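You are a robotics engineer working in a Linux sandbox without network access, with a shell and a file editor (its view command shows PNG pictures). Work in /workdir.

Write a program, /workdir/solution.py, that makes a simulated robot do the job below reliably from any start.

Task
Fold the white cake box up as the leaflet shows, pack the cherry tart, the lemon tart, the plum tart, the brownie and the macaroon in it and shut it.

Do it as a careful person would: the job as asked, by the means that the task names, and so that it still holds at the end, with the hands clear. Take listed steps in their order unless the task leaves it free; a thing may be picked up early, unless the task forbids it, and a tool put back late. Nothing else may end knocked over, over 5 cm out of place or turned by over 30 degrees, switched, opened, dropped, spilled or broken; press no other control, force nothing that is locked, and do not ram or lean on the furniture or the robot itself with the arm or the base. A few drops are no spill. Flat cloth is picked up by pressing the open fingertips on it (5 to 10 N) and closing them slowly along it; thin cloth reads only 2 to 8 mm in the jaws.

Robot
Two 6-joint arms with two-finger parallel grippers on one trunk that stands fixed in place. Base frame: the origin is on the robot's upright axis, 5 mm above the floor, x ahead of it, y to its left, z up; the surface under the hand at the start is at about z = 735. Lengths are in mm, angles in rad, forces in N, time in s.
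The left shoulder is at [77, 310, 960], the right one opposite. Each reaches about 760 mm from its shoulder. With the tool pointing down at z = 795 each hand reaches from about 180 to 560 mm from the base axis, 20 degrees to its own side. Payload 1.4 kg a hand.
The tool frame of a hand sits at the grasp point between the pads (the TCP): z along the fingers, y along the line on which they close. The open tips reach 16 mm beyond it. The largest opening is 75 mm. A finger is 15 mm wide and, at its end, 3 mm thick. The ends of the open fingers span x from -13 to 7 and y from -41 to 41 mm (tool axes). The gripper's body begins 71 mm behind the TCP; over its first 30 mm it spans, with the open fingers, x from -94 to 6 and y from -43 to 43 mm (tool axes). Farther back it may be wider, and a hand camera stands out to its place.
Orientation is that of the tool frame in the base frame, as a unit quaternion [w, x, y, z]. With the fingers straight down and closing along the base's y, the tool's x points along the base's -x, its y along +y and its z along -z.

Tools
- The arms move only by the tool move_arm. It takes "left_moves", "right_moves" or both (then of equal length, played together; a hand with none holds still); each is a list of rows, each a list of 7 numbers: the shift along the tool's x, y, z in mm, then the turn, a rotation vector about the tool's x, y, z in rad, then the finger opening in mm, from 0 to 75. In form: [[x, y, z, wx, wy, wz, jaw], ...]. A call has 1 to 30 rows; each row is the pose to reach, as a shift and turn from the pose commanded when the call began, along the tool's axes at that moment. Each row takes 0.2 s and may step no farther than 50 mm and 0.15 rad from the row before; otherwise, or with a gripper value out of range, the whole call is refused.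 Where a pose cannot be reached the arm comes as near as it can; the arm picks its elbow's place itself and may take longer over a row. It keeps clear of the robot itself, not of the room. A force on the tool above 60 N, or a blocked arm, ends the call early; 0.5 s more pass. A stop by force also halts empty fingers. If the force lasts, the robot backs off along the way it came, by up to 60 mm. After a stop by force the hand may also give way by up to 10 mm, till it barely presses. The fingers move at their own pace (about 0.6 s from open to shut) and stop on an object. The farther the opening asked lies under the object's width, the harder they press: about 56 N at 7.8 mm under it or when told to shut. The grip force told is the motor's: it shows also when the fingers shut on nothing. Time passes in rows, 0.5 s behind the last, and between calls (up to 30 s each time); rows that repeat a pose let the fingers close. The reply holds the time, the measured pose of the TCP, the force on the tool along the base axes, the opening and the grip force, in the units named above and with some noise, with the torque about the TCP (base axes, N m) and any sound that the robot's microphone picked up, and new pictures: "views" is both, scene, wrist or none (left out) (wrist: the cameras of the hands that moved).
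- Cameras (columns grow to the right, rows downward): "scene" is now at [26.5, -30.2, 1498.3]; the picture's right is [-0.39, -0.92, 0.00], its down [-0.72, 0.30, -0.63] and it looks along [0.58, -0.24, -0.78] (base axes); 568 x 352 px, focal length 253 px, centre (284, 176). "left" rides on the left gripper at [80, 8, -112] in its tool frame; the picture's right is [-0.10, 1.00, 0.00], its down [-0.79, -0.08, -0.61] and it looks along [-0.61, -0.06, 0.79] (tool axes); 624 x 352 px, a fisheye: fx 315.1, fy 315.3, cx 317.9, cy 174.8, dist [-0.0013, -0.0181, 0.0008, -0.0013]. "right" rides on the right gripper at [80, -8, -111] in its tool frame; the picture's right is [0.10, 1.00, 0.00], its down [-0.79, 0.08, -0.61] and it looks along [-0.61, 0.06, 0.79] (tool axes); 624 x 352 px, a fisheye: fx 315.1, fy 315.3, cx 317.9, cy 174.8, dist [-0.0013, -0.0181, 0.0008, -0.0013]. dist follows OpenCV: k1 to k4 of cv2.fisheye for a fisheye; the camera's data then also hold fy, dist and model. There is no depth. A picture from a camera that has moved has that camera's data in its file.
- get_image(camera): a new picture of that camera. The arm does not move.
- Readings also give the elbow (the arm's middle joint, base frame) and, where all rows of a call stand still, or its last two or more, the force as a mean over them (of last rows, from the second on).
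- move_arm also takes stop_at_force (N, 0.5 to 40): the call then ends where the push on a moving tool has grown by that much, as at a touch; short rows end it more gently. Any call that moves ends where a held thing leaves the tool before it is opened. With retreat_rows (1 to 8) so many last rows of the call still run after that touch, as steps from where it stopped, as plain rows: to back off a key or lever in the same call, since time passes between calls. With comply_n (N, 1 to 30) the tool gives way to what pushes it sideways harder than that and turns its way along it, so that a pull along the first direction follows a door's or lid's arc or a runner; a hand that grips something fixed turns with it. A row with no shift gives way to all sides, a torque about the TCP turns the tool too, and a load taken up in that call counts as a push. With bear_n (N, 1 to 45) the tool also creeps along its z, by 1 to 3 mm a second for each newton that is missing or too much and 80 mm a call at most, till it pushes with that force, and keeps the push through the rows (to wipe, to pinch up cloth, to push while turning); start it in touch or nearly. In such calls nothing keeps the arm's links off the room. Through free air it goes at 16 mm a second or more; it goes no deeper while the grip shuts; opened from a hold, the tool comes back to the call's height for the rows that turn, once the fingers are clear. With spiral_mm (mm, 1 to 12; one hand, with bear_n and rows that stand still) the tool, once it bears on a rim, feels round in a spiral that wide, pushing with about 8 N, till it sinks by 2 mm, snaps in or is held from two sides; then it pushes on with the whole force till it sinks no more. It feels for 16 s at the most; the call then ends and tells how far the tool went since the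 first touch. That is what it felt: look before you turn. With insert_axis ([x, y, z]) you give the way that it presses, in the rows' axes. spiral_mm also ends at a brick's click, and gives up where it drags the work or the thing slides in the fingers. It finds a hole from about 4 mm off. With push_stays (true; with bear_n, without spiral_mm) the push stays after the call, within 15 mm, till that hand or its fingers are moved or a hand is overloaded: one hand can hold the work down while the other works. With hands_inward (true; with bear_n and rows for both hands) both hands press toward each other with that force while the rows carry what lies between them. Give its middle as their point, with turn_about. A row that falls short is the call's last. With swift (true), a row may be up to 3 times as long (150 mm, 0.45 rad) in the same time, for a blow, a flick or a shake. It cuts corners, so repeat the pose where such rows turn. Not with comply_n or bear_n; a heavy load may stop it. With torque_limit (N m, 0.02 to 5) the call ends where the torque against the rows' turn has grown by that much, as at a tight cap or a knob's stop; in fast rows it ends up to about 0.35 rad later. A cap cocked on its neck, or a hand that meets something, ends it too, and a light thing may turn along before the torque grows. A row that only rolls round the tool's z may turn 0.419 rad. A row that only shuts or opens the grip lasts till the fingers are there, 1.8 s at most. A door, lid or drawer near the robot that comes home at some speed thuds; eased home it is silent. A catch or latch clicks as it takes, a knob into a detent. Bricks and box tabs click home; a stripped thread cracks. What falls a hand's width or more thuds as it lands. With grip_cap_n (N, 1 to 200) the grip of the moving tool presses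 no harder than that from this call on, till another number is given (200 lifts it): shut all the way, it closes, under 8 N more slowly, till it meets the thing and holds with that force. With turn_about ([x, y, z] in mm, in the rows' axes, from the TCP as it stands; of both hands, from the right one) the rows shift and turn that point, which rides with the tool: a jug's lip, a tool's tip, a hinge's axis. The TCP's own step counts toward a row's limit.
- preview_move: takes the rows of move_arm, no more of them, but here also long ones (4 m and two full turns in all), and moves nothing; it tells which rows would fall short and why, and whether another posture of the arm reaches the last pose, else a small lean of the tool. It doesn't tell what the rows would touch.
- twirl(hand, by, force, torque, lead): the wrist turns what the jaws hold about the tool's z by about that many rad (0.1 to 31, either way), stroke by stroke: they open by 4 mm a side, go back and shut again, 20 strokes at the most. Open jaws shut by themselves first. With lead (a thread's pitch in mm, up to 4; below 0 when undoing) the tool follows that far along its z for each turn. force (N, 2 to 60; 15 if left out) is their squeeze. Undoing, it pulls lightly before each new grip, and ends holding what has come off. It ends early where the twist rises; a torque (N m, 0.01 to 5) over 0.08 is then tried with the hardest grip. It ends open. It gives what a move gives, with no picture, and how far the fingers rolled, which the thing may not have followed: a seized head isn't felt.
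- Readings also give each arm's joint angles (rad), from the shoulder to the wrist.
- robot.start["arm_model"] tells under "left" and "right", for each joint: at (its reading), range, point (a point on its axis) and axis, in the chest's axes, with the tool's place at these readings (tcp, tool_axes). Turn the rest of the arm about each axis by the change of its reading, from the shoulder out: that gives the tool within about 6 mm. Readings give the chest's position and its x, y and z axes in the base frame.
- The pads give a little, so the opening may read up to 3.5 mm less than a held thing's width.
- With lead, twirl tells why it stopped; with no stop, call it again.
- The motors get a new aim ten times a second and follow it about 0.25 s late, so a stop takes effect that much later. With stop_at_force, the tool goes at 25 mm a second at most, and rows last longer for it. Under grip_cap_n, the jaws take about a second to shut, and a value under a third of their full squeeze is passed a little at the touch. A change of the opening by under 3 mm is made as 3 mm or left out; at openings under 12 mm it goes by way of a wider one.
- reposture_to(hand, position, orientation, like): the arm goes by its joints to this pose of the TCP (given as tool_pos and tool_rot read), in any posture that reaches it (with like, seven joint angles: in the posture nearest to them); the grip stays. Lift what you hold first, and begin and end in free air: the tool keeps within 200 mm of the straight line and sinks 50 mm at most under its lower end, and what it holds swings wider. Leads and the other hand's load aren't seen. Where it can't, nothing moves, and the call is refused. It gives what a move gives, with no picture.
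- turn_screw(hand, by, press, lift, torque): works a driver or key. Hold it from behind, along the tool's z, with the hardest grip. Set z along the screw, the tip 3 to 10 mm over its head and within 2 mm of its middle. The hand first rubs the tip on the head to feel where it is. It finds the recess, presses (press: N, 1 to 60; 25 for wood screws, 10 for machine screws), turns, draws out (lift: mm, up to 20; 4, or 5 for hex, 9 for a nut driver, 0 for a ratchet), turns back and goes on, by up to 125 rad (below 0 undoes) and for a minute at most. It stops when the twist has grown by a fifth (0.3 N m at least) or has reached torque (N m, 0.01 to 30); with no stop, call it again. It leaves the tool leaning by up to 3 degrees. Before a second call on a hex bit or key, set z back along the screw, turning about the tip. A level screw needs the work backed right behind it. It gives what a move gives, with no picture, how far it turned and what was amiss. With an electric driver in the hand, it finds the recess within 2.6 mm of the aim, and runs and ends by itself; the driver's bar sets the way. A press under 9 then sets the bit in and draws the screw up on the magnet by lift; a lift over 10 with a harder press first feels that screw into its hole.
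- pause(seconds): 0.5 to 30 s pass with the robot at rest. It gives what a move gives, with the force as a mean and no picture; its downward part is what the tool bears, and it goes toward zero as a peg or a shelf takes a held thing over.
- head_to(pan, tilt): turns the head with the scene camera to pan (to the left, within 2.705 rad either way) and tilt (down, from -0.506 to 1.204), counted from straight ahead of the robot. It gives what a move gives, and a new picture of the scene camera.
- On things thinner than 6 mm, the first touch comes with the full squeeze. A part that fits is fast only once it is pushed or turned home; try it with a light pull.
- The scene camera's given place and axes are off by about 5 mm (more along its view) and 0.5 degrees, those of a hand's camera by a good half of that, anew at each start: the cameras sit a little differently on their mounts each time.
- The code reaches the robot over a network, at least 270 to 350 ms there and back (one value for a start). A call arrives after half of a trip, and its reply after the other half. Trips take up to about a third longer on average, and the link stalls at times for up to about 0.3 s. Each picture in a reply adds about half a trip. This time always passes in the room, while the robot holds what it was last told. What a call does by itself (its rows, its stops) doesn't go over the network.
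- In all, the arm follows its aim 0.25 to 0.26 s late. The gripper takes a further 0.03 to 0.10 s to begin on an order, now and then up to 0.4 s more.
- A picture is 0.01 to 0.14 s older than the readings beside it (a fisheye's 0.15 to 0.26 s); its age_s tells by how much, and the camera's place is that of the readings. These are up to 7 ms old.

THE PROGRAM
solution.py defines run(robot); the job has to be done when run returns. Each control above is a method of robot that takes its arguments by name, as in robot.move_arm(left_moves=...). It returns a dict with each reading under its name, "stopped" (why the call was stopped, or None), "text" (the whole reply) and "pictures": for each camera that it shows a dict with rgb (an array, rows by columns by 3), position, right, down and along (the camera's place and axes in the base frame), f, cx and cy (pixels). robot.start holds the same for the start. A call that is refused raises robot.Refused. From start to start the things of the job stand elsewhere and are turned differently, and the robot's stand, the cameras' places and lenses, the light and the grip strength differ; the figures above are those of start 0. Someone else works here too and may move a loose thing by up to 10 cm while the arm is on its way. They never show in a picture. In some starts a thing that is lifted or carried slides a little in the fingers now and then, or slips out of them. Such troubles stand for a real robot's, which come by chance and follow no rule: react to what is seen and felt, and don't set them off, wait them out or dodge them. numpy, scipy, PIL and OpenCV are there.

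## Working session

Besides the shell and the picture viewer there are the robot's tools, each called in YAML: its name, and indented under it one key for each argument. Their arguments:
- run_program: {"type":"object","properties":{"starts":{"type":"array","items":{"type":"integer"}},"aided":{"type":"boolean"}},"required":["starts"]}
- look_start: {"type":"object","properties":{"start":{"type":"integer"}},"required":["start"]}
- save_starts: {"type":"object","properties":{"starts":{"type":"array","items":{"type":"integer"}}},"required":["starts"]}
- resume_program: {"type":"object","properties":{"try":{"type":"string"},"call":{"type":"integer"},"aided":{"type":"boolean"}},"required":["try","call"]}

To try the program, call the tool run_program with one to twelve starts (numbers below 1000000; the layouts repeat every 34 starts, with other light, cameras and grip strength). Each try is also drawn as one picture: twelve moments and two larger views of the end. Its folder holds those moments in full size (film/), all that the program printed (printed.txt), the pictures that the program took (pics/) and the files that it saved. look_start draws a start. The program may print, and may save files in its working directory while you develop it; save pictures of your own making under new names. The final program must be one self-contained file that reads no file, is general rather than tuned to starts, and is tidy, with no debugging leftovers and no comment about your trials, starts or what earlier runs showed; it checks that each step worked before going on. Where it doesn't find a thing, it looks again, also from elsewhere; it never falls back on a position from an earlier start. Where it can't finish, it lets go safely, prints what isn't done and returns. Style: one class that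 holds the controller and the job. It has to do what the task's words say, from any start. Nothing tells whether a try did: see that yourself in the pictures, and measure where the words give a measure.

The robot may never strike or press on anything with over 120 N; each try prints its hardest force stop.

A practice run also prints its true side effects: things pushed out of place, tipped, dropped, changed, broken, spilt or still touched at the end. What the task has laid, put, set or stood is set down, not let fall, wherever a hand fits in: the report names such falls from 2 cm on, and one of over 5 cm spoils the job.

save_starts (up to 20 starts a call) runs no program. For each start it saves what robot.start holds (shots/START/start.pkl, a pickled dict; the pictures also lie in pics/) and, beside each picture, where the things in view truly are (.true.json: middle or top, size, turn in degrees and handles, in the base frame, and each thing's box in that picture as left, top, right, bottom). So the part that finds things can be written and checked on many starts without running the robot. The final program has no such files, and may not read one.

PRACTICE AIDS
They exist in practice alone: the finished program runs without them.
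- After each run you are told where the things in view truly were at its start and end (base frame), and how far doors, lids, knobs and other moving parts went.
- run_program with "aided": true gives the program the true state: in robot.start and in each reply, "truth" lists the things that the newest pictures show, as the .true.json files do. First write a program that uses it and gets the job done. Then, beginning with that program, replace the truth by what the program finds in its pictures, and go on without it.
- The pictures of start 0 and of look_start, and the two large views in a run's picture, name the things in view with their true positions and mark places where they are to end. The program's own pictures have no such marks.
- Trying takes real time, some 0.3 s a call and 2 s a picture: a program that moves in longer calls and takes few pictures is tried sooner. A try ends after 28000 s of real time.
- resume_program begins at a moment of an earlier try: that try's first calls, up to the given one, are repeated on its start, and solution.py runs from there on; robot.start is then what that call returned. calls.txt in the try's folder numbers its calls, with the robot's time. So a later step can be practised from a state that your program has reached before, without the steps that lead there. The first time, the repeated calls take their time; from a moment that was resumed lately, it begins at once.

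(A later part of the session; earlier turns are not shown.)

```bash
cd /workdir && python3 dev/fake.py 5 | sed -n 8,16p; cat > /tmp/e2.py <<'E'
exec(open('/workdir/dev/exp.py').read())
def exp(s):
    h='right'
    for n in('wingL','wingR','flap'): s.x[CREASE[n]]=80
    for xy,yaw in(((420,-60),180),((420,-60),160),((420,-60),200),((460,-60),180),((460,-120),180),((400,-120),180),((380,-60),180),((420,-170),180)):
      s.x[[0,1,5]]=*xy,np.radians(yaw); print(xy,yaw)
      for name,flip,pitch in(('wingR',1,35),('wingR',-1,-25),('wingL',-1,35),('wingL',1,-25)):
        print('   ',name,flip,[[round(s.ease(h,wingway(s,name,flip,pitch,b,0,a=a))) for b in (0,30,60,75,90)] for a in (72,85,100)])
E
dev/mk.sh /tmp/e2.py runs/036_start5 107 && python3 dev/fake.py 5 | sed 's/-1000/-/g'
```

```text
creased 126
130 shifted box[418, -166, 752] y-159 t0 
held 134
20 [(149, 12), (230, 12), (78, -5), (-1000, -1000)] [-0.029809019626150866, 0.9396926207860278, -0.3407186534212859]
30 [(145, 12), (209, 12), (118, 12), (-1000, -1000)] [-0.043577871373746115, 0.8660254037847005, -0.49809734904542474]
40 [(99, 14), (192, 14), (152, 14), (-1000, -75)] [-0.05602263155111966, 0.766044443119427, -0.6403416087682688]
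135 pinch off [-0.  -0.3  0.1] [-0.1  0.   0. ] back=-0 lid=0 flap=0 wingL=0 wingR=0 bearL=65 bearR=76 sideL=88 sideR=88 box[418, -166, 752] y-159 t0
136 lift off [0. 0. 0.] [-0. -0.  0.] back=-0 lid=0 flap=0 wingL=0 wingR=0 bearL=65 bearR=76 sideL=88 sideR=88 box[418, -166, 752] y-159 t0
137 lift off [0. 0. 0.] [ 0. -0.  0.] back=-0 lid=0 flap=0 wingL=0 wingR=0 bearL=65 bearR=76 sideL=88 sideR=88 box[418, -166, 752] y-159 t0
(420, -60) 180
    wingR 1 [[76, 130, 198, 107, 4], [123, 200, 135, 47, -], [126, 189, 70, -, -]]
    wingR -1 [[99, 120, -, -, -], [164, 89, -, -, -], [198, 59, -, -, -]]
    wingL -1 [[-, -, -, -, -], [126, 81, -, -, -], [130, 186, 78, -, -]]
    wingL 1 [[-, -, -, -, -], [131, 83, -, -, -], [180, 126, 38, -, -]]
(420, -60) 160
    wingR 1 [[-31, 140, 113, 3, -], [28, 184, 77, -, -], [103, 224, 40, -, -]]
    wingR -1 [[-, -, -, -, -], [14, -, -, -, -], [52, -, -, -, -]]
    wingL -1 [[170, 66, -, -, -], [235, 153, -, -, -], [225, 251, 43, -, -]]
    wingL 1 [[95, -, -, -, -], [90, -3, -, -, -], [85, 23, -, -, -]]
(420, -60) 200
    wingR 1 [[-, 54, 157, 210, 156], [-, 96, 207, 153, 72], [7, 139, 115, 62, -]]
    wingR -1 [[275, 202, 177, 99, -], [219, 229, 104, 10, -], [121, 154, 32, -, -]]
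    wingL -1 [[-, -, -, -, -], [-, -, -, -, -], [28, 93, 126, 69, -]]
    wingL 1 [[-, -, -, -, -], [-, -, -, -, -], [66, 157, 126, 61, -]]
(460, -60) 180
    wingR 1 [[124, 173, 199, 106, -4], [125, 231, 126, 34, -], [127, 168, 48, -, -]]
    wingR -1 [[147, 129, 7, -, -], [201, 97, -, -, -], [190, 65, -, -, -]]
    wingL -1 [[-, -, -, -, -], [62, -, -, -, -], [130, 178, 12, -, -]]
    wingL 1 [[-, -, -, -, -], [65, 11, -, -, -], [176, 129, 18, -, -]]
(460, -120) 180
    wingR 1 [[37, 141, 239, 164, 67], [51, 174, 165, 90, -6], [67, 168, 85, 13, -]]
    wingR -1 [[184, 159, 73, -, -], [249, 157, 13, -, -], [183, 118, -, -, -]]
    wingL -1 [[-, -, -, -, -], [8, 15, -, -, -], [83, 142, 91, -, -]]
    wingL 1 [[-, -, -, -, -], [-24, 23, -, -, -], [198, 167, 87, -, -]]
(400, -120) 180
    wingR 1 [[6, 88, 185, 158, 69], [30, 156, 174, 102, 16], [53, 195, 112, 45, -]]
    wingR -1 [[121, 92, 31, -, -], [178, 154, -, -, -], [217, 120, -, -, -]]
    wingL -1 [[-, -, -, -, -], [82, 112, 12, -, -], [74, 147, 145, 65, -]]
    wingL 1 [[-, -9, -, -, -], [119, 112, -2, -, -], [230, 168, 79, 7, -]]
(380, -60) 180
    wingR 1 [[30, 92, 193, 105, 8], [103, 156, 141, 56, -], [124, 205, 87, 6, -]]
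    wingR -1 [[55, 80, -, -, -], [116, 78, -, -, -], [191, 52, -, -, -]]
    wingL -1 [[42, 14, -, -, -], [130, 126, -, -, -], [129, 194, 111, 3, -]]
    wingL 1 [[56, 17, -, -, -], [174, 86, -, -, -], [185, 122, 24, -, -]]
(420, -170) 180
    wingR 1 [[-, 82, 159, 207, 123], [-, 122, 202, 140, 60], [9, 161, 130, 73, -2]]
    wingR -1 [[186, 123, 119, 12, -], [242, 185, 53, -, -], [177, 168, -6, -, -]]
    wingL -1 [[-, -, -, -, -], [45, 88, 24, -, -], [35, 110, 166, 105, 1]]
    wingL 1 [[-, -, -, -, -], [52, 89, 13, -, -], [199, 202, 125, 61, -]]
== start 5 time 406
```

```bash
cd /workdir && sed -i "s/l=0,a=85)/l=0,a=80)/; s/(30,60),(60,90))/(30,60),(60,82))/; s/p(90,24),p(90,24),p(90,24,30)/p(82,24),p(82,24),p(78,24,30)/" dev/exp.py && dev/mk.sh dev/exp.py runs/036_start5 107 && python3 dev/fake.py 5 | tail -4
```

```text
138 lift off [0. 0. 0.] [-0. -0.  0.] back=-0 lid=0 flap=0 wingL=0 wingR=0 bearL=65 bearR=76 sideL=88 sideR=88 box[418, -166, 752] y-159 t0
139 lift off [0. 0. 0.] [-0. -0.  0.] back=-0 lid=0 flap=0 wingL=0 wingR=0 bearL=65 bearR=76 sideL=88 sideR=88 box[418, -166, 752] y-159 t0
140 open off [ 0.  0. -0.] [-0.  0. -0.] back=-0 lid=0 flap=0 wingL=0 wingR=0 bearL=65 bearR=76 sideL=88 sideR=88 box[418, -166, 752] y-159 t0
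== start 5 time 528
```

resume_program:
  try: "036_start5"
  call: 107
  aided: true

```text
start 5: the program ran to its end; ended at 610 s after 56 calls; force stops 0; side effects: cake box is still touched; picture: runs/037_start5/film.png
truly, at the start (base frame, mm): white cake box middle [427.0, -176.0, 751.0], turned -161.0 degrees; cherry tart middle [368.0, 200.0, 773.0], turned 180.0 degrees; white cake box inside top [427.0, -177.0, 753.0], turned -161.0 degrees; lemon tart middle [448.0, 199.0, 773.0], turned -143.0 degrees; plum tart middle [528.0, 198.0, 773.0], turned -106.0 degrees; brownie middle [403.0, 125.0, 774.0], turned -172.0 degrees; macaroon middle [493.0, 124.0, 774.0], turned 180.0 degrees; white cake box right front ear middle [281.0, -111.0, 751.0], turned to 0.0 degrees (shut 90.0, open 0.0); white cake box wall top middle [384.0, -52.0, 751.0], turned to -0.0 degrees (shut 90.0, open 0.0); white cake box inner wall middle [376.0, -30.0, 751.0], turned to 0.0 degrees (shut 90.0, open 0.0); white cake box front wall middle [392.0, -74.0, 751.0], turned to -0.0 degrees (shut 90.0, open 0.0); white cake box right side middle [316.0, -214.0, 751.0], turned to 0.0 degrees (shut 90.0, open 0.0); white cake box right back ear middle [351.0, -315.0, 751.0], turned to 0.0 degrees (shut 90.0, open 0.0); white cake box left front ear middle [502.0, -35.0, 751.0], turned to 0.0 degrees (shut 90.0, open 0.0); white cake box back wall middle [462.0, -277.0, 751.0], turned to -0.0 degrees (shut 90.0, open 0.0); white cake box left side middle [537.0, -138.0, 751.0], turned to 0.0 degrees (shut 90.0, open 0.0)
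truly, at the end (base frame, mm): white cake box middle [421.0, -62.0, 751.0], turned -180.0 degrees; cherry tart middle [368.0, 200.0, 773.0], turned 180.0 degrees; white cake box inside top [421.0, -64.0, 753.0], turned -180.0 degrees; lemon tart middle [448.0, 199.0, 773.0], turned -143.0 degrees; brownie middle [403.0, 125.0, 774.0], turned -172.0 degrees; macaroon middle [493.0, 124.0, 774.0], turned 180.0 degrees; white cake box inner wall middle [420.0, 18.0, 773.0], turned to 95.8 degrees (shut 90.0, open 0.0); white cake box front wall middle [420.0, 25.0, 772.0], turned to 89.3 degrees (shut 90.0, open 0.0); white cake box wall top middle [420.0, 21.0, 793.0], turned to 83.2 degrees (shut 90.0, open 0.0); white cake box right back ear middle [347.0, -151.0, 772.0], turned to 75.6 degrees (shut 90.0, open 0.0); white cake box right front ear middle [349.0, 21.0, 773.0], turned to 89.5 degrees (shut 90.0, open 0.0); white cake box left side middle [518.0, -62.0, 772.0], turned to 88.5 degrees (shut 90.0, open 0.0); white cake box right side middle [324.0, -63.0, 772.0], turned to 88.5 degrees (shut 90.0, open 0.0); white cake box back wall middle [421.0, -169.0, 752.0], turned to 0.2 degrees (shut 90.0, open 0.0); white cake box right lid wing middle [314.0, -275.0, 754.0], turned to 10.5 degrees (shut 90.0, open 0.0); white cake box left back ear middle [497.0, -155.0, 772.0], turned to 65.3 degrees (shut 90.0, open 0.0)
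truly, parts that move: white cake box right front ear turns from 90 (shut) to 0 (open) degrees: 0 at the start, 0 to 90 on the way, 89.5 at the end; white cake box wall top turns from 90 (shut) to 0 (open) degrees: -0 at the start, -0 to 83.2 on the way, 83.2 at the end; white cake box inner wall turns from 90 (shut) to 0 (open) degrees: 0 at the start, 0 to 109.2 on the way, 95.8 at the end; white cake box front wall turns from 90 (shut) to 0 (open) degrees: -0 at the start, -0 to 90.6 on the way, 89.3 at the end; white cake box right side turns from 90 (shut) to 0 (open) degrees: 0 at the start, 0 to 89.4 on the way, 88.5 at the end; white cake box right back ear turns from 90 (shut) to 0 (open) degrees: 0 at the start, 0 to 75.7 on the way, 75.6 at the end; white cake box left front ear turns from 90 (shut) to 0 (open) degrees: 0 at the start, 0 to 0 on the way, 0 at the end; white cake box back wall turns from 90 (shut) to 0 (open) degrees: -0 at the start, -1.3 to 0.2 on the way, 0.2 at the end
2] y-159 t0
127-131 wingR plan 158 was 0.3 w 13.2 g 0.1 -> 1 box[399, -170, 752] y-159 t0
131-135 wingR plan 158 was 1.2 w 13.2 g 0.1 -> 1 box[397, -171, 752] y-159 t0
135-141 wingR plan 158 was 10.5 w 15.0 g 0.2 -> 11 box[395, -173, 752] y-160 t0
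flap choice (60, 0.0, Stance(hand='right', flip=-1, along=0, pitch=0))
   fit [128.3 166.4] box [ 394.7 -173.1  749.3] -159.9
   fit [156.  213.8] box [ 395.9 -174.7  749.3] -159.9
141-147 flap plan 158 was 18.2 w 15.3 g 0.0 -> 18 box[396, -174, 752] y-160 t0
   fit [119.2 174.3] box [ 395.8 -174.4  749.3] -159.8
147-150 flap plan 158 was 158.0 w 14.8 g 0.0 -> 87 box[396, -174, 752] y-160 t0
creased 150
   fit [ 77.4 112.8] box [ 396.1 -173.8  749.3] -160.0
   fit [103.4 125. ] box [421.7 -61.8 749.3] -180.0
154 shifted box[421, -62, 752] y-180 t0 front=89 top=83 inner=96 sideR=88 fearR=90 bearR=76 sideL=88 bearL=65
held 158
159 pinch off [ 2.9  0.5 -1.4] [ 0.1 -0.5 -0.1] back=0 lid=-0 flap=87 wingL=87 wingR=10 bearL=65 bearR=76 sideL=88 sideR=88 box[421, -62, 751] y-180 t0
160 lift off [ 0.5 -0.2  0.1] [0.  0.1 0.1] back=0 lid=-0 flap=87 wingL=87 wingR=10 bearL=65 bearR=76 sideL=88 sideR=88 box[421, -62, 751] y-180 t0
161 lift off [ 1.6 -1.1 -0.8] [ 0.  -0.4  0. ] back=0 lid=-0 flap=87 wingL=87 wingR=10 bearL=65 bearR=76 sideL=88 sideR=88 box[421, -62, 751] y-180 t0
162 lift off [ 1.1 -0.6 -0.4] [-0.  -0.1  0.4] back=0 lid=-0 flap=87 wingL=87 wingR=10 bearL=65 bearR=76 sideL=88 sideR=88 box[421, -62, 751] y-180 t0
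  !! 163 right hand out of reach, approached as far as the arm can: row 3 (row 3: the arm would meet the other arm; short by 8.0 mm and 0.07 rad)
Traceback (most recent call last):
  File "solution.py", line 858, in run
    try: exp(s)
         ~~~^^^
  File "solution.py", line 956, in exp
    for a,b in((0,15),(15,30),(30,60),(60,82)): go('lift',*[p(b,0) for b in np.linspace(a,b,7)])
                                                ~~^^^^^^^^^^^^^^^^^^^^^^^^^^^^^^^^^^^^^^^^^^^^^^
  File "solution.py", line 949, in go
    r=s.move(**{h:list(ways)},speed=k.pop('speed',60),hold=k.pop('hold',2),views='both',**k); print(s.ncall,tag,'off',s.box()[:3,:3].T@gap(s.goal[h].pose,s.tool(h))[:3],np.degrees(s.box()[:3,:3].T@gap(s.goal[h].pose,s.tool(h))[3:]),angs(s,('back','lid','flap','wingL','wingR','bearL','bearR','sideL','sideR')),s.tbox())
  File "solution.py", line 331, in move
    raise Trouble(f"a move ended early ({reply['stopped'] or 'out of reach'})")
<run_path>.Trouble: a move ended early (out of reach)
```

```bash
cd /workdir && head -c 1800 runs/037_start5/printed.txt; rm -f /tmp/*.png; python3 dev/lp.py 037_start5 /tmp/a.png 3 0.8 r:116-130 2>&1 | tail -3; cat dev/lp.py
```

```text
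wingL choice (39, 1.25, Stance(hand='right', flip=-1, along=-25, pitch=0))
   fit [105.1 134. ] box [ 418.1 -166.7  749.3] -159.2
   fit [122.4 150.9] box [ 419.9 -164.5  749.3] -159.0
107-113 wingL plan 158 was 7.9 w 16.0 g 0.1 -> 8 box[420, -164, 752] y-159 t0
   fit [138.  165.4] box [ 402.1 -168.4  749.3] -158.9
113-116 wingL plan 158 was 61.9 w 40.9 g 8.1 -> 39 box[402, -168, 752] y-159 t0
   fit [ 98.2 123.7] box [ 402.9 -168.2  749.3] -158.9
116-119 wingL plan 158 was 154.5 w 16.0 g 0.0 -> 87 box[403, -168, 752] y-159 t0
wingR choice (26, 2.5, Stance(hand='right', flip=-1, along=50, pitch=0))
119-127 wingR plan 158 was 0.2 w 15.5 g 0.1 -> 0 box[400, -169, 752] y-159 t0
127-131 wingR plan 158 was 0.3 w 13.2 g 0.1 -> 1 box[399, -170, 752] y-159 t0
131-135 wingR plan 158 was 1.2 w 13.2 g 0.1 -> 1 box[397, -171, 752] y-159 t0
135-141 wingR plan 158 was 10.5 w 15.0 g 0.2 -> 11 box[395, -173, 752] y-160 t0
flap choice (60, 0.0, Stance(hand='right', flip=-1, along=0, pitch=0))
   fit [128.3 166.4] box [ 394.7 -173.1  749.3] -159.9
   fit [156.  213.8] box [ 395.9 -174.7  749.3] -159.9
141-147 flap plan 158 was 18.2 w 15.3 g 0.0 -> 18 box[396, -174, 752] y-160 t0
   fit [119.2 174.3] box [ 395.8 -174.4  749.3] -159.8
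147-150 flap plan 158 was 158.0 w 14.8 g 0.0 -> 87 box[396, -174, 752] y-160 t0
creased 150
   fit [ 77.4 112.8] box [ 396.1 -173.8  749.3] -160.0
   fit [103.4 125. ] box [421.7 -61.8 749.3] -180.0
154 shifted box[421, -62, 752] y-180 t0 front=89 top=83 inner=96 sideR=88 fearR=90 bearR=76 sideL=88 bearL=65
held 158
159 pinch off [ 2.9  0.5 -1.4] [ 0.1 -0.5 -0.1] back=0 lid=-0 flap=87 wingL=87 wingR=10 bearL=65 bearR=76 sideL=88 sideR=88 box[421, -62, 751] y-180 t0
160 lift off [ 0.5 -0.2  0.1] [0.  0.1 0.1] back=0 lid=-0 flap=87 wingL=87 wingR=10 bearL=65 b"""lp.py run out cols scale cam:call ... : pictures from a run's log"""
import sys,pickle,numpy as np,cv2
from PIL import Image
run,out,cols,k=sys.argv[1],sys.argv[2],int(sys.argv[3]),float(sys.argv[4])
L=pickle.load(open(f'/workdir/runs/{run}/log.pkl','rb')); ims=[]
by={(e['n'] if e else 0):r for _,r,e in L}
want=sys.argv[5:] or [f'{c}:{n}' for n,r in by.items() for c in r.get('pictures',{})]
for a in want:
    c,n=a.split(':'); 
    for m in (range(int(n.split('-')[0]),int(n.split('-')[1])+1) if '-' in n else [int(n)]):
      for cc,p in by.get(m,{}).get('pictures',{}).items():
        if cc.startswith(c):
            im=cv2.resize(p['rgb'],(int(624*k),int(352*k)),interpolation=cv2.INTER_CUBIC if k>1 else cv2.INTER_AREA); cv2.putText(im,f'{cc[0]}{m}',(4,16),0,.55,(255,255,0),2); ims.append(im)
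while len(ims)%cols: ims.append(ims[0]*0)
Image.fromarray(np.vstack([np.hstack(ims[i:i+cols]) for i in range(0,len(ims),cols)])).save(out)
```

View /tmp/a.png

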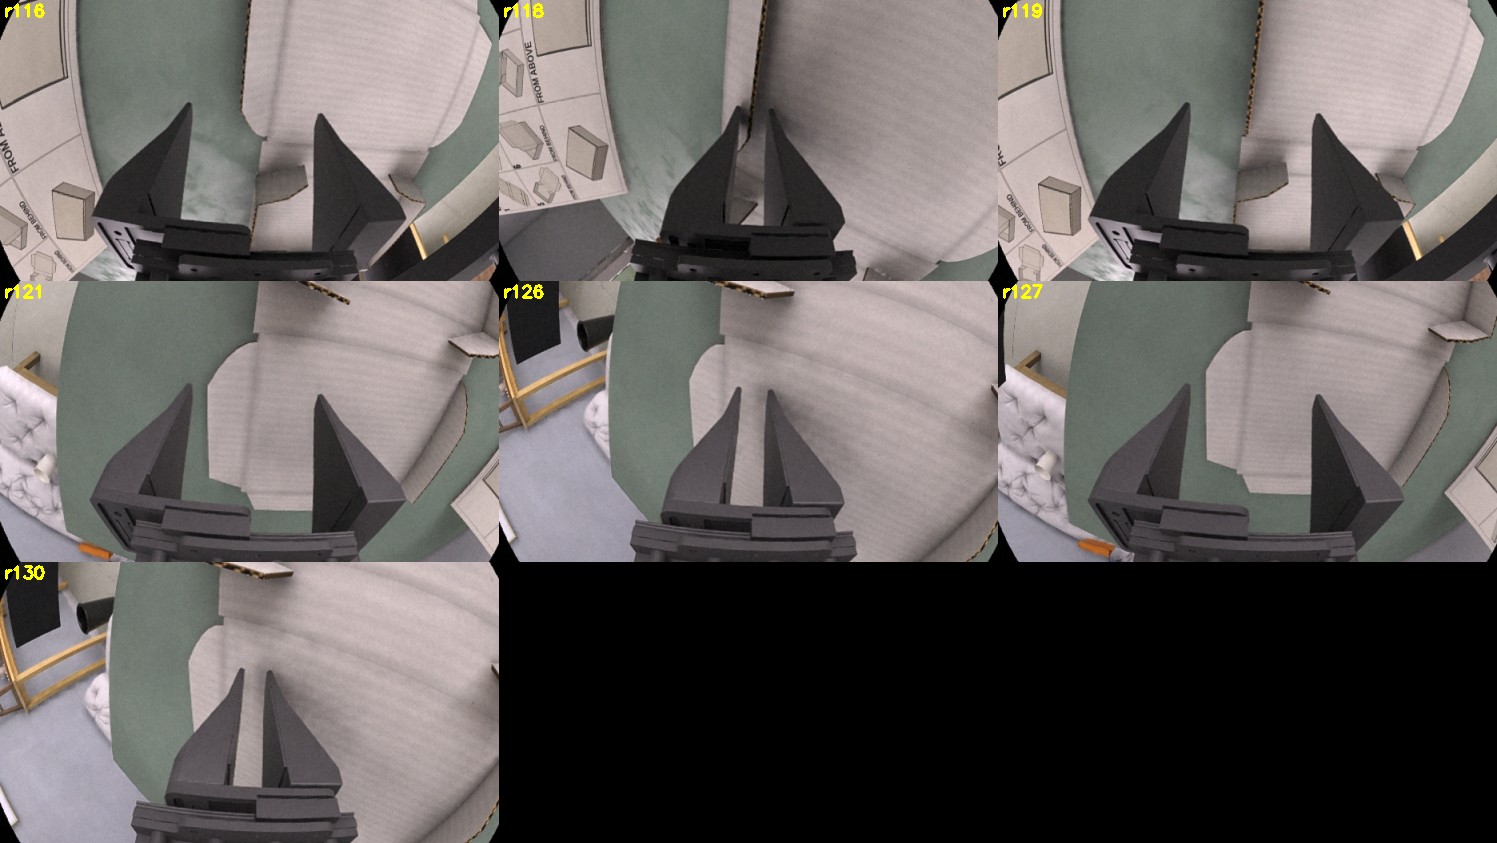

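```bash
cd /workdir && python3 - <<'E'
t=open('dev/dbg.py').read()
t=t.replace("else (-50,-25,0,25,50)):","else (-25,0,25) if 'wing' in name else (-50,-25,0,25,50)):")
x=open('dev/exp.py').read()
t+=x[:x.index('def exp(s)')]
t+='''def pushway(s,st,b,l,d,tilt,jaw=0,f=0,off=0):
    C=s.crease('back',st.along); p=[0,1.5]+(41+min(d,0))*E(b)+max(d,0)*E(b+l)+(1.5+off)*E(b+l-90)
    w=s.astride(C,st,-p[0]-2.5,tilt,float(jaw),p[1]-CARD); F=C[:3,:3]@[0,*(f*E(b+l+90))]
    return w._replace(push=np.r_[F,np.cross(apply(C,[0,*p])-w.pose[:3,3],F)])
def goh(s,h,tag,*ways,**k):
    r=s.move(**{h:list(ways)},speed=k.pop('speed',60),hold=k.pop('hold',2),views='both',**k); B=s.box()[:3,:3].T
    print(s.ncall,tag,'off',B@gap(s.goal[h].pose,s.tool(h))[:3],'F',B@s.reading[h+'_ft_force'],angs(s,('back','lid','flap','wingL','wingR','bearL','bearR')),s.tbox()); return r
'''
open('dev/dbg.py','w').write(t)
t=open('dev/p3_fold.py').read()
t=t.replace("        if angle > TILT + 42:\n","        if angle > TILT + 42 and start >= FLAT:\n")
open('dev/p3_fold.py','w').write(t)
E
cat > dev/exp.py <<'E'
def exp(s):
    Dev.quiet=True; sync(s); h='right'; go=partial(goh,s,h)
    for name in('wingR','flap'): fold(s,name,158,78)
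    print('creased',s.ncall)
    if FAKE(s):
        for n in('wingL','wingR','flap'): s.x[CREASE[n]]=80
    shift(s,'right',(420,-60),180,1,8)
    p=partial(wingway,s,'wingR',1,35)
    s.travel(h,p(0,30,45).pose,30)
    R=axes(s,-30,(10,-30)); hold(s,'left',(-25,-15),R,20); print('held',s.ncall)
    go('pinch',p(0,30),p(0,0),hold=4,grip=40)
    for a,b in((0,15),(15,30),(30,65)): go('lift',*[p(b,0) for b in np.linspace(a,b,7)])
    print('clear',s.clearance(h,s.goal[h],np.zeros((0,3))))
    go('lower',*[p(b,0) for b in np.linspace(65,30,5)])
    go('open',p(30,24),p(30,24),p(30,24,50),grip=200,hold=2)
    st=Stance(h,-1,0,0); q=partial(pushway,s,st)
    for t in(-50,-60,-70): print(t,[round(s.ease(h,q(b,l,d,t))) for b,l,d in((10,0,190),(10,0,150),(45,30,150),(70,10,20),(90,0,-8))])
E
dev/mk.sh dev/exp.py runs/037_start5 119 && python3 dev/fake.py 5 | cut -c1-150| tail -12
```

```text
held 142
143 pinch off [ 0.  0. -0.] F [-2.3 -0.6 -0.9] back=-0 lid=0 flap=0 wingL=87 wingR=0 bearL=65 bearR=76 box[403, -168, 752] y-159 t0
144 lift off [ 0.  0. -0.] F [-2.3 -0.6 -0.9] back=-0 lid=0 flap=0 wingL=87 wingR=0 bearL=65 bearR=76 box[403, -168, 752] y-159 t0
145 lift off [ 0.  0. -0.] F [-2.3 -0.6 -0.9] back=-0 lid=0 flap=0 wingL=87 wingR=0 bearL=65 bearR=76 box[403, -168, 752] y-159 t0
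146 lift off [ 0.  0. -0.] F [-2.3 -0.6 -0.9] back=-0 lid=0 flap=0 wingL=87 wingR=0 bearL=65 bearR=76 box[403, -168, 752] y-159 t0
clear 42.049745122629105
147 lower off [ 0.  0. -0.] F [-2.3 -0.6 -0.9] back=-0 lid=0 flap=0 wingL=87 wingR=0 bearL=65 bearR=76 box[403, -168, 752] y-159 t0
148 open off [0.  0.1 0. ] F [-2.3 -0.6 -0.9] back=-0 lid=0 flap=0 wingL=87 wingR=0 bearL=65 bearR=76 box[403, -168, 752] y-159 t0
-50 [14, 66, 72, 186, 186]
-60 [-1000, 0, 48, 135, 134]
-70 [-1000, -1000, -1, 85, 82]
== start 5 time 567
```

```bash
cd /workdir && python3 - <<'E'
t=open('dev/exp.py').read()
t=t[:t.index("    st=Stance")]
t+='''    sync(s); print('released',s.ncall)
    if FAKE(s): s.loosen(back=(18,1),lid=(0,1))
    st=Stance(h,-1,0,20); q=partial(pushway,s,st); b,l=s.angle('back'),s.angle('lid')
    for t in(-50,-60,-70): print(t,[round(s.ease(h,q(b,l,d,t))) for b,l,d in((10,0,190),(10,0,150),(45,30,150),(70,10,20),(90,0,-8))])
    s.travel(h,q(b,l,190,-60,off=28).pose,0)
    go('under',q(b,l,148,-60,off=18),q(b,l,148,-60))
    go('arc',*[q(*x,148,-60) for x in np.linspace([b,l],[50,22],6)])
    go('slide',*[q(*x,-60) for x in np.linspace([50,22,148],[68,8,10],6)])
    go('push',*[q(*x,-60) for x in np.linspace([68,8,10],[90,5,-6],6)],q(90,5,-6,-60,f=4))
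    go('back',q(50,5,10,-60),q(40,5,120,-60,off=15))
'''
open('dev/exp.py','w').write(t)
E
dev/mk.sh dev/exp.py runs/037_start5 119 && python3 dev/fake.py 5 | cut -c1-100| tail -10
```

```text
released 148
-50 [175, 172, 185, 202, 210]
-60 [132, 128, 131, 149, 157]
-70 [42, 89, 80, 99, 108]
151 under off [ 0.1  0.1 -0.1] F [-2.3 -0.6 -0.9] back=-0 lid=0 flap=0 wingL=87 wingR=0 bearL=65 bea
152 arc off [-0. -0. -0.] F [-2.3 -0.6 -0.9] back=-0 lid=0 flap=0 wingL=87 wingR=0 bearL=65 bearR=76
153 slide off [-0. -0. -0.] F [-2.3 -0.6 -0.9] back=-0 lid=0 flap=0 wingL=87 wingR=0 bearL=65 bearR=
154 push off [ 4.4 -9.1  4. ] F [-2.3 -0.6 -0.9] back=-0 lid=0 flap=0 wingL=87 wingR=0 bearL=65 bear
155 back off [-0.  0. -0.] F [-2.3 -0.6 -0.9] back=-0 lid=0 flap=0 wingL=87 wingR=0 bearL=65 bearR=7
== start 5 time 593
```

resume_program:
  try: "037_start5"
  call: 119
  aided: true

```text
start 5: the program ran to its end; ended at 616 s after 40 calls; force stops 0; side effects: cake box is still touched; picture: runs/038_start5/film.png
truly, at the start (base frame, mm): white cake box middle [427.0, -176.0, 751.0], turned -161.0 degrees; cherry tart middle [368.0, 200.0, 773.0], turned 180.0 degrees; white cake box inside top [427.0, -177.0, 753.0], turned -161.0 degrees; lemon tart middle [448.0, 199.0, 773.0], turned -143.0 degrees; plum tart middle [528.0, 198.0, 773.0], turned -106.0 degrees; brownie middle [403.0, 125.0, 774.0], turned -172.0 degrees; macaroon middle [493.0, 124.0, 774.0], turned 180.0 degrees; white cake box right front ear middle [281.0, -111.0, 751.0], turned to 0.0 degrees (shut 90.0, open 0.0); white cake box wall top middle [384.0, -52.0, 751.0], turned to -0.0 degrees (shut 90.0, open 0.0); white cake box inner wall middle [376.0, -30.0, 751.0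], turned to 0.0 degrees (shut 90.0, open 0.0); white cake box front wall middle [392.0, -74.0, 751.0], turned to -0.0 degrees (shut 90.0, open 0.0); white cake box right side middle [316.0, -214.0, 751.0], turned to 0.0 degrees (shut 90.0, open 0.0); white cake box right back ear middle [351.0, -315.0, 751.0], turned to 0.0 degrees (shut 90.0, open 0.0); white cake box left front ear middle [502.0, -35.0, 751.0], turned to 0.0 degrees (shut 90.0, open 0.0); white cake box back wall middle [462.0, -277.0, 751.0], turned to -0.0 degrees (shut 90.0, open 0.0); white cake box left side middle [537.0, -138.0, 751.0], turned to 0.0 degrees (shut 90.0, open 0.0)
truly, at the end (base frame, mm): white cake box middle [418.0, -60.0, 751.0], turned 179.0 degrees; cherry tart middle [368.0, 200.0, 773.0], turned 180.0 degrees; white cake box inside top [418.0, -62.0, 753.0], turned 179.0 degrees; lemon tart middle [448.0, 199.0, 773.0], turned -143.0 degrees; plum tart middle [528.0, 198.0, 773.0], turned -106.0 degrees; brownie middle [403.0, 125.0, 774.0], turned -172.0 degrees; macaroon middle [493.0, 124.0, 774.0], turned 180.0 degrees; white cake box inner wall middle [420.0, 19.0, 773.0], turned to 96.0 degrees (shut 90.0, open 0.0); white cake box front wall middle [420.0, 26.0, 772.0], turned to 89.3 degrees (shut 90.0, open 0.0); white cake box wall top middle [420.0, 23.0, 793.0], turned to 82.9 degrees (shut 90.0, open 0.0); white cake box lid flap middle [413.0, -244.0, 907.0], turned to 86.7 degrees (shut 90.0, open 0.0); white cake box lid middle [413.0, -223.0, 825.0], turned to 64.6 degrees (shut 90.0, open 0.0); white cake box left side middle [515.0, -63.0, 772.0], turned to 88.8 degrees (shut 90.0, open 0.0); white cake box right side middle [321.0, -58.0, 772.0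], turned to 88.8 degrees (shut 90.0, open 0.0); white cake box right lid wing middle [317.0, -208.0, 834.0], turned to 70.1 degrees (shut 90.0, open 0.0); white cake box left lid wing middle [511.0, -213.0, 834.0], turned to 68.9 degrees (shut 90.0, open 0.0)
truly, parts that move: white cake box right front ear turns from 90 (shut) to 0 (open) degrees: 0 at the start, 0 to 89.6 on the way, 89.5 at the end; white cake box wall top turns from 90 (shut) to 0 (open) degrees: -0 at the start, -0 to 82.9 on the way, 82.9 at the end; white cake box inner wall turns from 90 (shut) to 0 (open) degrees: 0 at the start, 0 to 98 on the way, 96 at the end; white cake box front wall turns from 90 (shut) to 0 (open) degrees: -0 at the start, -0 to 89.5 on the way, 89.3 at the end; white cake box right side turns from 90 (shut) to 0 (open) degrees: 0 at the start, 0 to 88.8 on the way, 88.8 at the end; white cake box right back ear turns from 90 (shut) to 0 (open) degrees: 0 at the start, 0 to 76.1 on the way, 76.1 at the end; white cake box left front ear turns from 90 (shut) to 0 (open) degrees: 0 at the start, 0 to 0 on the way, 0 at the end; white cake box back wall turns from 90 (shut) to 0 (open) degrees: -0 at the start, -0.5 to 12.9 on the way, 2.4 at the end
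t', flip=-1, along=0, pitch=12))
119-125 wingR plan 76 was 12.3 w 52.6 g 0.0 -> 13 box[401, -168, 752] y-159 t0
125-128 wingR plan 158 was 90.8 w 45.9 g 8.9 -> 50 box[402, -168, 752] y-159 t0
128-131 wingR plan 158 was 156.1 w 15.1 g 0.2 -> 88 box[402, -168, 752] y-158 t0
flap choice (60, 0.0, Stance(hand='right', flip=-1, along=0, pitch=0))
   fit [130.2 169.4] box [ 401.6 -168.6  749.3] -158.5
   fit [160.1 220.5] box [ 402.6 -169.5  749.3] -158.4
131-135 flap plan 74 was 23.1 w 52.5 g 0.0 -> 23 box[403, -169, 752] y-158 t0
   fit [137.8 186.4] box [ 403.  -169.7  749.3] -158.3
135-138 flap plan 158 was 156.1 w 16.9 g 0.0 -> 87 box[403, -169, 751] y-158 t0
creased 138
   fit [ 77.8 119. ] box [ 403.  -168.9  749.2] -158.3
   fit [101.6 122. ] box [420.4 -64.1 749.2] 179.9
142 shifted box[420, -64, 752] y180 t0 front=89 top=83 inner=96 sideR=88 fearR=90 bearR=76 sideL=88 bearL=65
held 146
147 pinch off [ 1.7  0.8 -1.2] F [ 1.  -0.4 -0.1] back=0 lid=-0 flap=87 wingL=87 wingR=80 bearL=65 bearR=76 box[420, -64, 751] y180 t0
148 lift off [ 1.5  0.9 -3.6] F [-0.8  0.  -5.5] back=10 lid=5 flap=87 wingL=87 wingR=80 bearL=65 bearR=76 box[420, -64, 751] y180 t0
149 lift off [ 2.5  3.2 -6.4] F [ 1.6  2.2 -6.2] back=12 lid=18 flap=87 wingL=87 wingR=80 bearL=65 bearR=76 box[419, -63, 753] y180 t1
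150 lift off [ 9.3 11.5 -9.4] F [ 2.8  6.8 -4.9] back=13 lid=50 flap=87 wingL=87 wingR=81 bearL=65 bearR=76 box[416, -59, 757] y177 t4
clear 33.10465096374122
151 lower off [ 5.9  1.1 -8.3] F [-2.5 -2.5 -6.5] back=13 lid=16 flap=87 wingL=87 wingR=81 bearL=65 bearR=76 box[418, -61, 752] y178 t1
152 open off [ 1.2 -0.3  0.2] F [ 2.1 -0.5 -1.2] back=0 lid=16 flap=87 wingL=87 wingR=81 bearL=66 bearR=76 box[418, -60, 751] y178 t0
released 152
-50 [175, 172, 189, 205, 199]
-60 [135, 128, 135, 155, 164]
-70 [67, 88, 83, 105, 116]
155 under off [ 2.6 -0.8 -2.8] F [ 0.4 -1.  -0.8] back=0 lid=18 flap=87 wingL=87 wingR=81 bearL=66 bearR=76 box[418, -60, 751] y178 t0
156 arc off [-0.6  2.7 -3.4] F [-1.1  1.5 -1. ] back=0 lid=67 flap=87 wingL=87 wingR=81 bearL=66 bearR=76 box[418, -60, 751] y178 t0
157 slide off [ 0.  -2.2  9.9] F [0.5 1.2 3.3] back=1 lid=114 flap=87 wingL=87 wingR=70 bearL=66 bearR=76 box[418, -60, 751] y178 t0
158 push off [-0.1  2.4 13.4] F [1.4 7.9 6.3] back=2 lid=127 flap=87 wingL=87 wingR=48 bearL=69 bearR=76 box[418, -60, 751] y179 t0
159 back off [1.3 0.9 0.2] F [ 1.2 -1.  -0.7] back=2 lid=65 flap=87 wingL=69 wingR=70 bearL=69 bearR=76 box[418, -60, 751] y179 t0
```

```bash
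cd /workdir && python3 - <<'E'
t=open('dev/exp.py').read()
a=t.index("    for name in('wingR'"); b=t.index("    go('pinch'")
t='''def earways(s,name,st,end,tilt=0):
    su,sv=np.sign(PANELS[name][1]); side=PANELS[name][0]
    def at(inset,dv,out,z=12): return s.astride(s.crease(side,-su*sv*(83.2+dv)),st,inset,tilt,float(inset+out),z)
    P=np.array([(-16,36,28),(2,36,10),(20,30,10),(33,5,9),(28,-18,4),(end-1.5,-28,1.5)])
    fine=lambda P:np.linspace(P[:-1],P[1:],4,axis=1)[:,1:].reshape(-1,3)
    return at(*P[0],60),[at(*P[0])]+[at(*p) for p in fine(P)],[at(*p) for p in fine(np.array([P[-1],(30,-24,1),(52,-20,1)]))]+[at(52,-20,10),at(52,-20,10,60)]
'''+t[:a]+'''    for name,f in(('bearR',1),('bearL',-1)):
        st=Stance(h,f,0,10); above,sweep,away=earways(s,name,st,8); print(name,s.room(h,[above]+sweep[::4]+away[-1:],np.zeros((0,3))))
        r=s.travel(h,above.pose,above.jaw,hold=2,views='wrist'); sync(s,r); above,sweep,away=earways(s,name,st,8)
        go('half',*sweep[:10]); go('pinch',*sweep[10:],grip=10,hold=5); print('   w',s.reading['right_gripper_width'],s.tangles()); go('away',*away,grip=200); print('  ',s.tangles())
    sync(s)
    p=partial(wingway,s,'wingR',1,35,a=86)
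    s.travel(h,p(0,30,45).pose,30)
'''+t[b:]
open('dev/exp.py','w').write(t)
E
dev/mk.sh dev/exp.py runs/038_start5 146 && python3 dev/fake.py 5 | cut -c1-70
```

```text
bearR 17.188482264807938
148 half off [-0.  0.  0.] F [-0.1  0.7  0.9] back=-0 lid=-0 flap=87 w
149 pinch off [ 0.4  0.2 -0.7] F [-0.1  0.7  0.9] back=-0 lid=-0 flap=
   w 8.0 
150 away off [-0.  0.  0.] F [-0.1  0.7  0.9] back=-0 lid=-0 flap=87 w
   
bearL -17.954654817417804
152 half off [-0.4 -0.2  1. ] F [-0.1  0.7  0.9] back=-0 lid=-0 flap=8
153 pinch off [ 0.1 -0.3 -0. ] F [-0.1  0.7  0.9] back=-0 lid=-0 flap=
   w 8.0 
154 away off [ 0.5 -0.9 -0. ] F [-0.1  0.7  0.9] back=-0 lid=-0 flap=8
   
156 pinch off [ 0.   0.1 -0. ] F [-0.1  0.7  0.9] back=-0 lid=-0 flap=
157 lift off [-0.  0.  0.] F [-0.1  0.7  0.9] back=-0 lid=-0 flap=87 w
158 lift off [-0.  0.  0.] F [-0.1  0.7  0.9] back=-0 lid=-0 flap=87 w
159 lift off [-0.  0.  0.] F [-0.1  0.7  0.9] back=-0 lid=-0 flap=87 w
clear 17.35750546327627
160 lower off [-0.  0.  0.] F [-0.1  0.7  0.9] back=-0 lid=-0 flap=87 
161 open off [ 0.1 -0.2  0. ] F [-0.1  0.7  0.9] back=-0 lid=-0 flap=8
released 161
-50 [175, 172, 185, 202, 209]
-60 [127, 129, 131, 148, 156]
-70 [36, 91, 79, 98, 107]
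164 under off [ 0.   0.  -0.1] F [-0.1  0.7  0.9] back=-0 lid=-0 flap=
165 arc off [-0.  0.  0.] F [-0.1  0.7  0.9] back=-0 lid=-0 flap=87 wi
166 slide off [-0.  0.  0.] F [-0.1  0.7  0.9] back=-0 lid=-0 flap=87 
167 push off [ 4.6 -9.1  4. ] F [-0.1  0.7  0.9] back=-0 lid=-0 flap=8
168 back off [ 0.   0.1 -0.1] F [-0.1  0.7  0.9] back=-0 lid=-0 flap=8
== start 5 time 647
```

```bash
cd /workdir && cat > /tmp/e2.py <<'E'
exec(open('/workdir/dev/exp.py').read())
def exp(s):
    h='right'
    for name in('bearR','bearL'):
      for f in(1,-1):
        for pitch in(0,10,20,30):
            above,sweep,away=earways(s,name,Stance(h,f,0,pitch),8); W=[above]+sweep[::4]+sweep[-1:]+away[-2:]
            print(name,f,pitch,[round(s.ease(h,w)) for w in W],[round(s.clearance(h,w,np.zeros((0,3)))) for w in W])
E
dev/mk.sh /tmp/e2.py runs/038_start5 146 && python3 dev/fake.py 5 | sed 's/-1000/-/g'
```

```text
bearR 1 0 [230, 210, 235, 264, 262, 262, 256, 207] [57, 52, 36, 17, 14, 21, 1, 15]
bearR 1 10 [204, 181, 208, 233, 257, 254, 270, 242] [60, 60, 50, 32, 17, 22, 12, 29]
bearR 1 20 [182, 159, 185, 207, 226, 220, 238, 259] [60, 60, 59, 47, 34, 31, 22, 42]
bearR 1 30 [165, 143, 170, 187, 200, 192, 212, 232] [60, 60, 60, 60, 40, 40, 38, 55]
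bearR -1 0 [46, 46, 51, 33, 5, -9, 6, 6] [60, 60, 54, 41, 35, 41, 26, 40]
bearR -1 10 [9, 9, 16, 1, -, -, -, -] [60, 60, 49, 38, 32, 27, 24, 30]
bearR -1 20 [-, -, -, -, -, -, -, -] [60, 60, 48, 35, -, -, -, -]
bearR -1 30 [-, -, -, -, -, -, -, -] [-, -, -, -, -, -, -, -]
bearL 1 0 [89, 89, 85, 71, 51, 46, 48, 48] [39, 26, 14, 6, -4, -1, -12, 8]
bearL 1 10 [68, 68, 64, 49, 29, 26, 26, 26] [30, 17, 5, -1, -11, -10, -12, -10]
bearL 1 20 [29, 45, 40, 25, 5, 2, 1, 1] [21, 9, -3, -8, -11, -9, -12, -26]
bearL 1 30 [-, 17, 11, -4, -, -, -, -] [-, 2, -11, -14, -12, -14, -12, -20]
bearL -1 0 [67, 112, 142, 145, 130, 109, 140, 97] [18, 10, 8, -13, -19, -14, -19, -6]
bearL -1 10 [97, 142, 168, 176, 170, 154, 179, 136] [32, 23, 10, 3, -18, -12, -18, 1]
bearL -1 20 [119, 162, 188, 201, 202, 190, 212, 168] [48, 34, 32, 15, -3, -6, -3, 13]
bearL -1 30 [133, 176, 189, 205, 228, 219, 231, 195] [60, 49, 48, 34, 9, 5, 13, 25]
== start 5 time 567
```

```bash
cd /workdir && sed -i "s/st=Stance(h,f,0,10); above/st=Stance(h,f,0,20-10*f); above/" dev/exp.py && dev/mk.sh dev/exp.py runs/038_start5 146 && python3 dev/fake.py 5 | cut -c1-70 | grep -v off
```

```text
bearR 17.188482264807938
   w 8.0 
   
bearL 9.235557574755152
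   w 8.0 
   
clear 17.3575056126313
released 161
-50 [175, 172, 185, 202, 209]
-60 [127, 129, 131, 148, 156]
-70 [36, 91, 79, 98, 107]
== start 5 time 644
```

resume_program:
  try: "038_start5"
  call: 146
  aided: true

```text
start 5: the program ran to its end; ended at 617 s after 14 calls; force stops 0; side effects: cake box is still touched; cake box right dust is still touched; picture: runs/039_start5/film.png
truly, at the start (base frame, mm): white cake box middle [427.0, -176.0, 751.0], turned -161.0 degrees; cherry tart middle [368.0, 200.0, 773.0], turned 180.0 degrees; white cake box inside top [427.0, -177.0, 753.0], turned -161.0 degrees; lemon tart middle [448.0, 199.0, 773.0], turned -143.0 degrees; plum tart middle [528.0, 198.0, 773.0], turned -106.0 degrees; brownie middle [403.0, 125.0, 774.0], turned -172.0 degrees; macaroon middle [493.0, 124.0, 774.0], turned 180.0 degrees; white cake box right front ear middle [281.0, -111.0, 751.0], turned to 0.0 degrees (shut 90.0, open 0.0); white cake box wall top middle [384.0, -52.0, 751.0], turned to -0.0 degrees (shut 90.0, open 0.0); white cake box inner wall middle [376.0, -30.0, 751.0], turned to 0.0 degrees (shut 90.0, open 0.0); white cake box front wall middle [392.0, -74.0, 751.0], turned to -0.0 degrees (shut 90.0, open 0.0); white cake box right side middle [316.0, -214.0, 751.0], turned to 0.0 degrees (shut 90.0, open 0.0); white cake box right back ear middle [351.0, -315.0, 751.0], turned to 0.0 degrees (shut 90.0, open 0.0); white cake box left front ear middle [502.0, -35.0, 751.0], turned to 0.0 degrees (shut 90.0, open 0.0); white cake box back wall middle [462.0, -277.0, 751.0], turned to -0.0 degrees (shut 90.0, open 0.0); white cake box left side middle [537.0, -138.0, 751.0],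 turned to 0.0 degrees (shut 90.0, open 0.0)
truly, at the end (base frame, mm): white cake box middle [420.0, -64.0, 751.0], turned 180.0 degrees; cherry tart middle [368.0, 200.0, 773.0], turned 180.0 degrees; white cake box inside top [420.0, -65.0, 753.0], turned 180.0 degrees; lemon tart middle [448.0, 199.0, 773.0], turned -143.0 degrees; plum tart middle [528.0, 198.0, 773.0], turned -106.0 degrees; brownie middle [403.0, 125.0, 774.0], turned -172.0 degrees; macaroon middle [493.0, 124.0, 774.0], turned 180.0 degrees; white cake box right lid wing middle [326.0, -194.0, 868.0], turned to 85.7 degrees (shut 90.0, open 0.0); white cake box inner wall middle [420.0, 16.0, 773.0], turned to 96.0 degrees (shut 90.0, open 0.0); white cake box front wall middle [420.0, 23.0, 772.0], turned to 89.3 degrees (shut 90.0, open 0.0); white cake box wall top middle [420.0, 20.0, 793.0], turned to 82.9 degrees (shut 90.0, open 0.0); white cake box left side middle [516.0, -64.0, 772.0], turned to 89.5 degrees (shut 90.0, open 0.0); white cake box right back ear middle [346.0, -146.0, 772.0], turned to 91.9 degrees (shut 90.0, open 0.0); white cake box lid middle [419.0, -207.0, 860.0], turned to 11.3 degrees (shut 90.0, open 0.0); white cake box right side middle [323.0, -63.0, 772.0], turned to 88.7 degrees (shut 90.0, open 0.0); white cake box left back ear middle [493.0, -147.0, 772.0], turned to 90.2 degrees (shut 90.0, open 0.0)
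truly, parts that move: white cake box right front ear turns from 90 (shut) to 0 (open) degrees: 0 at the start, 0 to 89.6 on the way, 89.5 at the end; white cake box wall top turns from 90 (shut) to 0 (open) degrees: -0 at the start, -0 to 82.9 on the way, 82.9 at the end; white cake box inner wall turns from 90 (shut) to 0 (open) degrees: 0 at the start, 0 to 98 on the way, 96 at the end; white cake box front wall turns from 90 (shut) to 0 (open) degrees: -0 at the start, -0 to 89.5 on the way, 89.3 at the end; white cake box right side turns from 90 (shut) to 0 (open) degrees: 0 at the start, 0 to 88.7 on the way, 88.7 at the end; white cake box right back ear turns from 90 (shut) to 0 (open) degrees: 0 at the start, 0 to 172 on the way, 91.9 at the end; white cake box left front ear turns from 90 (shut) to 0 (open) degrees: 0 at the start, 0 to 89.5 on the way, 89.5 at the end; white cake box back wall turns from 90 (shut) to 0 (open) degrees: -0 at the start, -0.5 to 0.2 on the way, 0.2 at the end
ox [419.6 -63.5 749.2] 179.8
148 half off [ 2.3  2.  -0.7] F [2.  2.1 0.7] back=0 lid=-0 flap=87 wingL=87 wingR=88 bearL=65 bearR=113 box[420, -64, 751] y180 t0
149 pinch off [ 0.3  2.8 -0.9] F [ 0.9  0.8 -0.8] back=0 lid=-0 flap=87 wingL=87 wingR=88 bearL=65 bearR=172 box[420, -64, 751] y180 t0
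   w 7.8 front=89 top=83 inner=96 sideR=89 fearR=90 bearR=172 sideL=88 bearL=65
150 away off [ 0.6  0.3 -0.9] F [-2.9 -2.1 -1. ] back=0 lid=-0 flap=87 wingL=87 wingR=88 bearL=65 bearR=92 box[420, -64, 751] y180 t0
   front=89 top=83 inner=96 sideR=89 fearR=90 bearR=92 sideL=88 bearL=65
bearL 10.06901426919649
   fit [121.8 231.7] box [420.  -63.6 749.2] 179.8
152 half off [ 1.   1.8 -3.5] F [ 3.   1.  -0.8] back=0 lid=-0 flap=87 wingL=87 wingR=88 bearL=95 bearR=92 box[420, -64, 751] y180 t0
153 pinch off [-1.2  2.7  0.4] F [-2.9  1.3  1.9] back=0 lid=-0 flap=87 wingL=87 wingR=88 bearL=172 bearR=92 box[420, -64, 751] y180 t0
   w 6.9 front=89 top=83 inner=96 sideR=89 bearR=92 sideL=89 bearL=172 wingL=87
154 away off [ 1.8  0.8 -3. ] F [-1.5 -0.5 -0.9] back=0 lid=-0 flap=87 wingL=87 wingR=88 bearL=90 bearR=92 box[420, -64, 751] y180 t0
   front=89 top=83 inner=96 sideR=89 bearR=92 sideL=90 fearL=90 bearL=90
156 pinch off [ 1.8  0.8 -0.8] F [2.4 0.4 0.6] back=0 lid=-0 flap=87 wingL=87 wingR=86 bearL=90 bearR=92 box[420, -64, 751] y180 t0
157 lift off [ 1.3  1.2 -2.1] F [-1.8 -0.1 -3.6] back=0 lid=4 flap=87 wingL=87 wingR=86 bearL=90 bearR=92 box[420, -64, 751] y180 t0
158 lift off [ 1.5  2.1 -3.1] F [-0.5  1.4 -2.6] back=0 lid=8 flap=87 wingL=87 wingR=86 bearL=90 bearR=92 box[420, -64, 751] y180 t0
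159 lift off [1.2 5.6 1. ] F [ 1.9  4.5 -0.4] back=0 lid=11 flap=87 wingL=87 wingR=86 bearL=90 bearR=92 box[420, -64, 751] y180 t0
clear 18.279163990994164
  !! 160 right hand out of reach, approached as far as the arm can: row 1 (row 1: the arm would meet the other arm; short by 5.0 mm and 0.017 rad)
Traceback (most recent call last):
  File "solution.py", line 858, in run
    try: exp(s)
         ~~~^^^
  File "solution.py", line 964, in exp
    go('lower',*[p(b,0) for b in np.linspace(65,30,5)])
    ~~^^^^^^^^^^^^^^^^^^^^^^^^^^^^^^^^^^^^^^^^^^^^^^^^^
  File "solution.py", line 944, in goh
    r=s.move(**{h:list(ways)},speed=k.pop('speed',60),hold=k.pop('hold',2),views='both',**k); B=s.box()[:3,:3].T
  File "solution.py", line 331, in move
    raise Trouble(f"a move ended early ({reply['stopped'] or 'out of reach'})")
<run_path>.Trouble: a move ended early (out of reach)
```

```bash
cd /workdir && cp dev/exp.py dev/exp_lift.py && cat > dev/exp_arms.py <<'E'
def exp(s):
    rng=np.random.default_rng(1); s.truth_init(); out=[]
    def rnd(h,p,maxlean):
        while 1:
            a=rng.uniform(0,2*np.pi); R=rotation(np.radians(rng.uniform(0,maxlean))*np.array([np.cos(a),np.sin(a),0]))@s.downward(h,p,rng.uniform(-110,110),25*(h=='left'))
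            M=pose(R,p)
            if s.ease(h,Way(M))>20: return M
    for k in range(14):
        s.travel('right',pose(PARK['right'][:3,:3],[330,-380,930]),75)
        jl=rng.choice([0.,75.]); L=rnd('left',np.array([rng.uniform(330,480),rng.uniform(-130,40),850]),25)
        s.travel('left',L,jl,hold=2); P=np.vstack(s.arm_points('left')[:1])
        n=0
        while n<32:
            t=P[rng.integers(len(P))]; a=rng.uniform(-1.7,1.7); d=unit([np.sin(a),-np.cos(a),0])
            p=L[:3,3]+[*rng.normal(0,40,2),rng.uniform(-10,70)]
            if np.hypot(p[0]-60,p[1]+300)>560: continue
            M=rnd('right',p,50); jr=float(rng.choice([0.,75.]))
            Ms=[pose(p=d*x)@M for x in np.arange(400,-40,-6.)]
            c=[s.clearance('right',Way(m,jr),np.zeros((0,3))) if s.ease('right',Way(m))>0 else -1000 for m in Ms[::3]]
            i=[i for i in range(1,len(c)) if c[i-1]>=58>c[i]>0]
            if not i: continue
            i=max(0,i[-1]*3-6); Ms=Ms[i:i+28]
            if min(s.ease('right',Way(m)) for m in Ms[:22])<0: continue
            B=inverse(s.forward('right',s.aim['right'])[0]); rows=[[*map(float,(B@m)[:3,3]),*map(float,rotvec((B@m)[:3,:3])),jr] for m in Ms]
            r=s.robot.preview_move(right_moves=rows); n+=1
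            out.append((s.joints('left'),s.aim['left'],jl,[s.solve('right',m) for m in Ms],jr,r['text']))
    print(*[o[-1][:300] for o in out[:4]],sep='\n'); pickle.dump(out,open('arms.pkl','wb'))
E
dev/mk.sh dev/exp_arms.py && time python3 dev/fake.py 5 | cut -c1-100 | tail -5
```

```text
left_grasp_force: 0.1
left_joint angles: [-0.663, 0.091, 0.0, 1.796, 1.25, 1.583, -0.66]
left_elbow: [95.0, 326.9, 1223.2]
rig
== start 5 time 94
real	0m22.984s
user	0m23.037s
sys	0m0.082s
```

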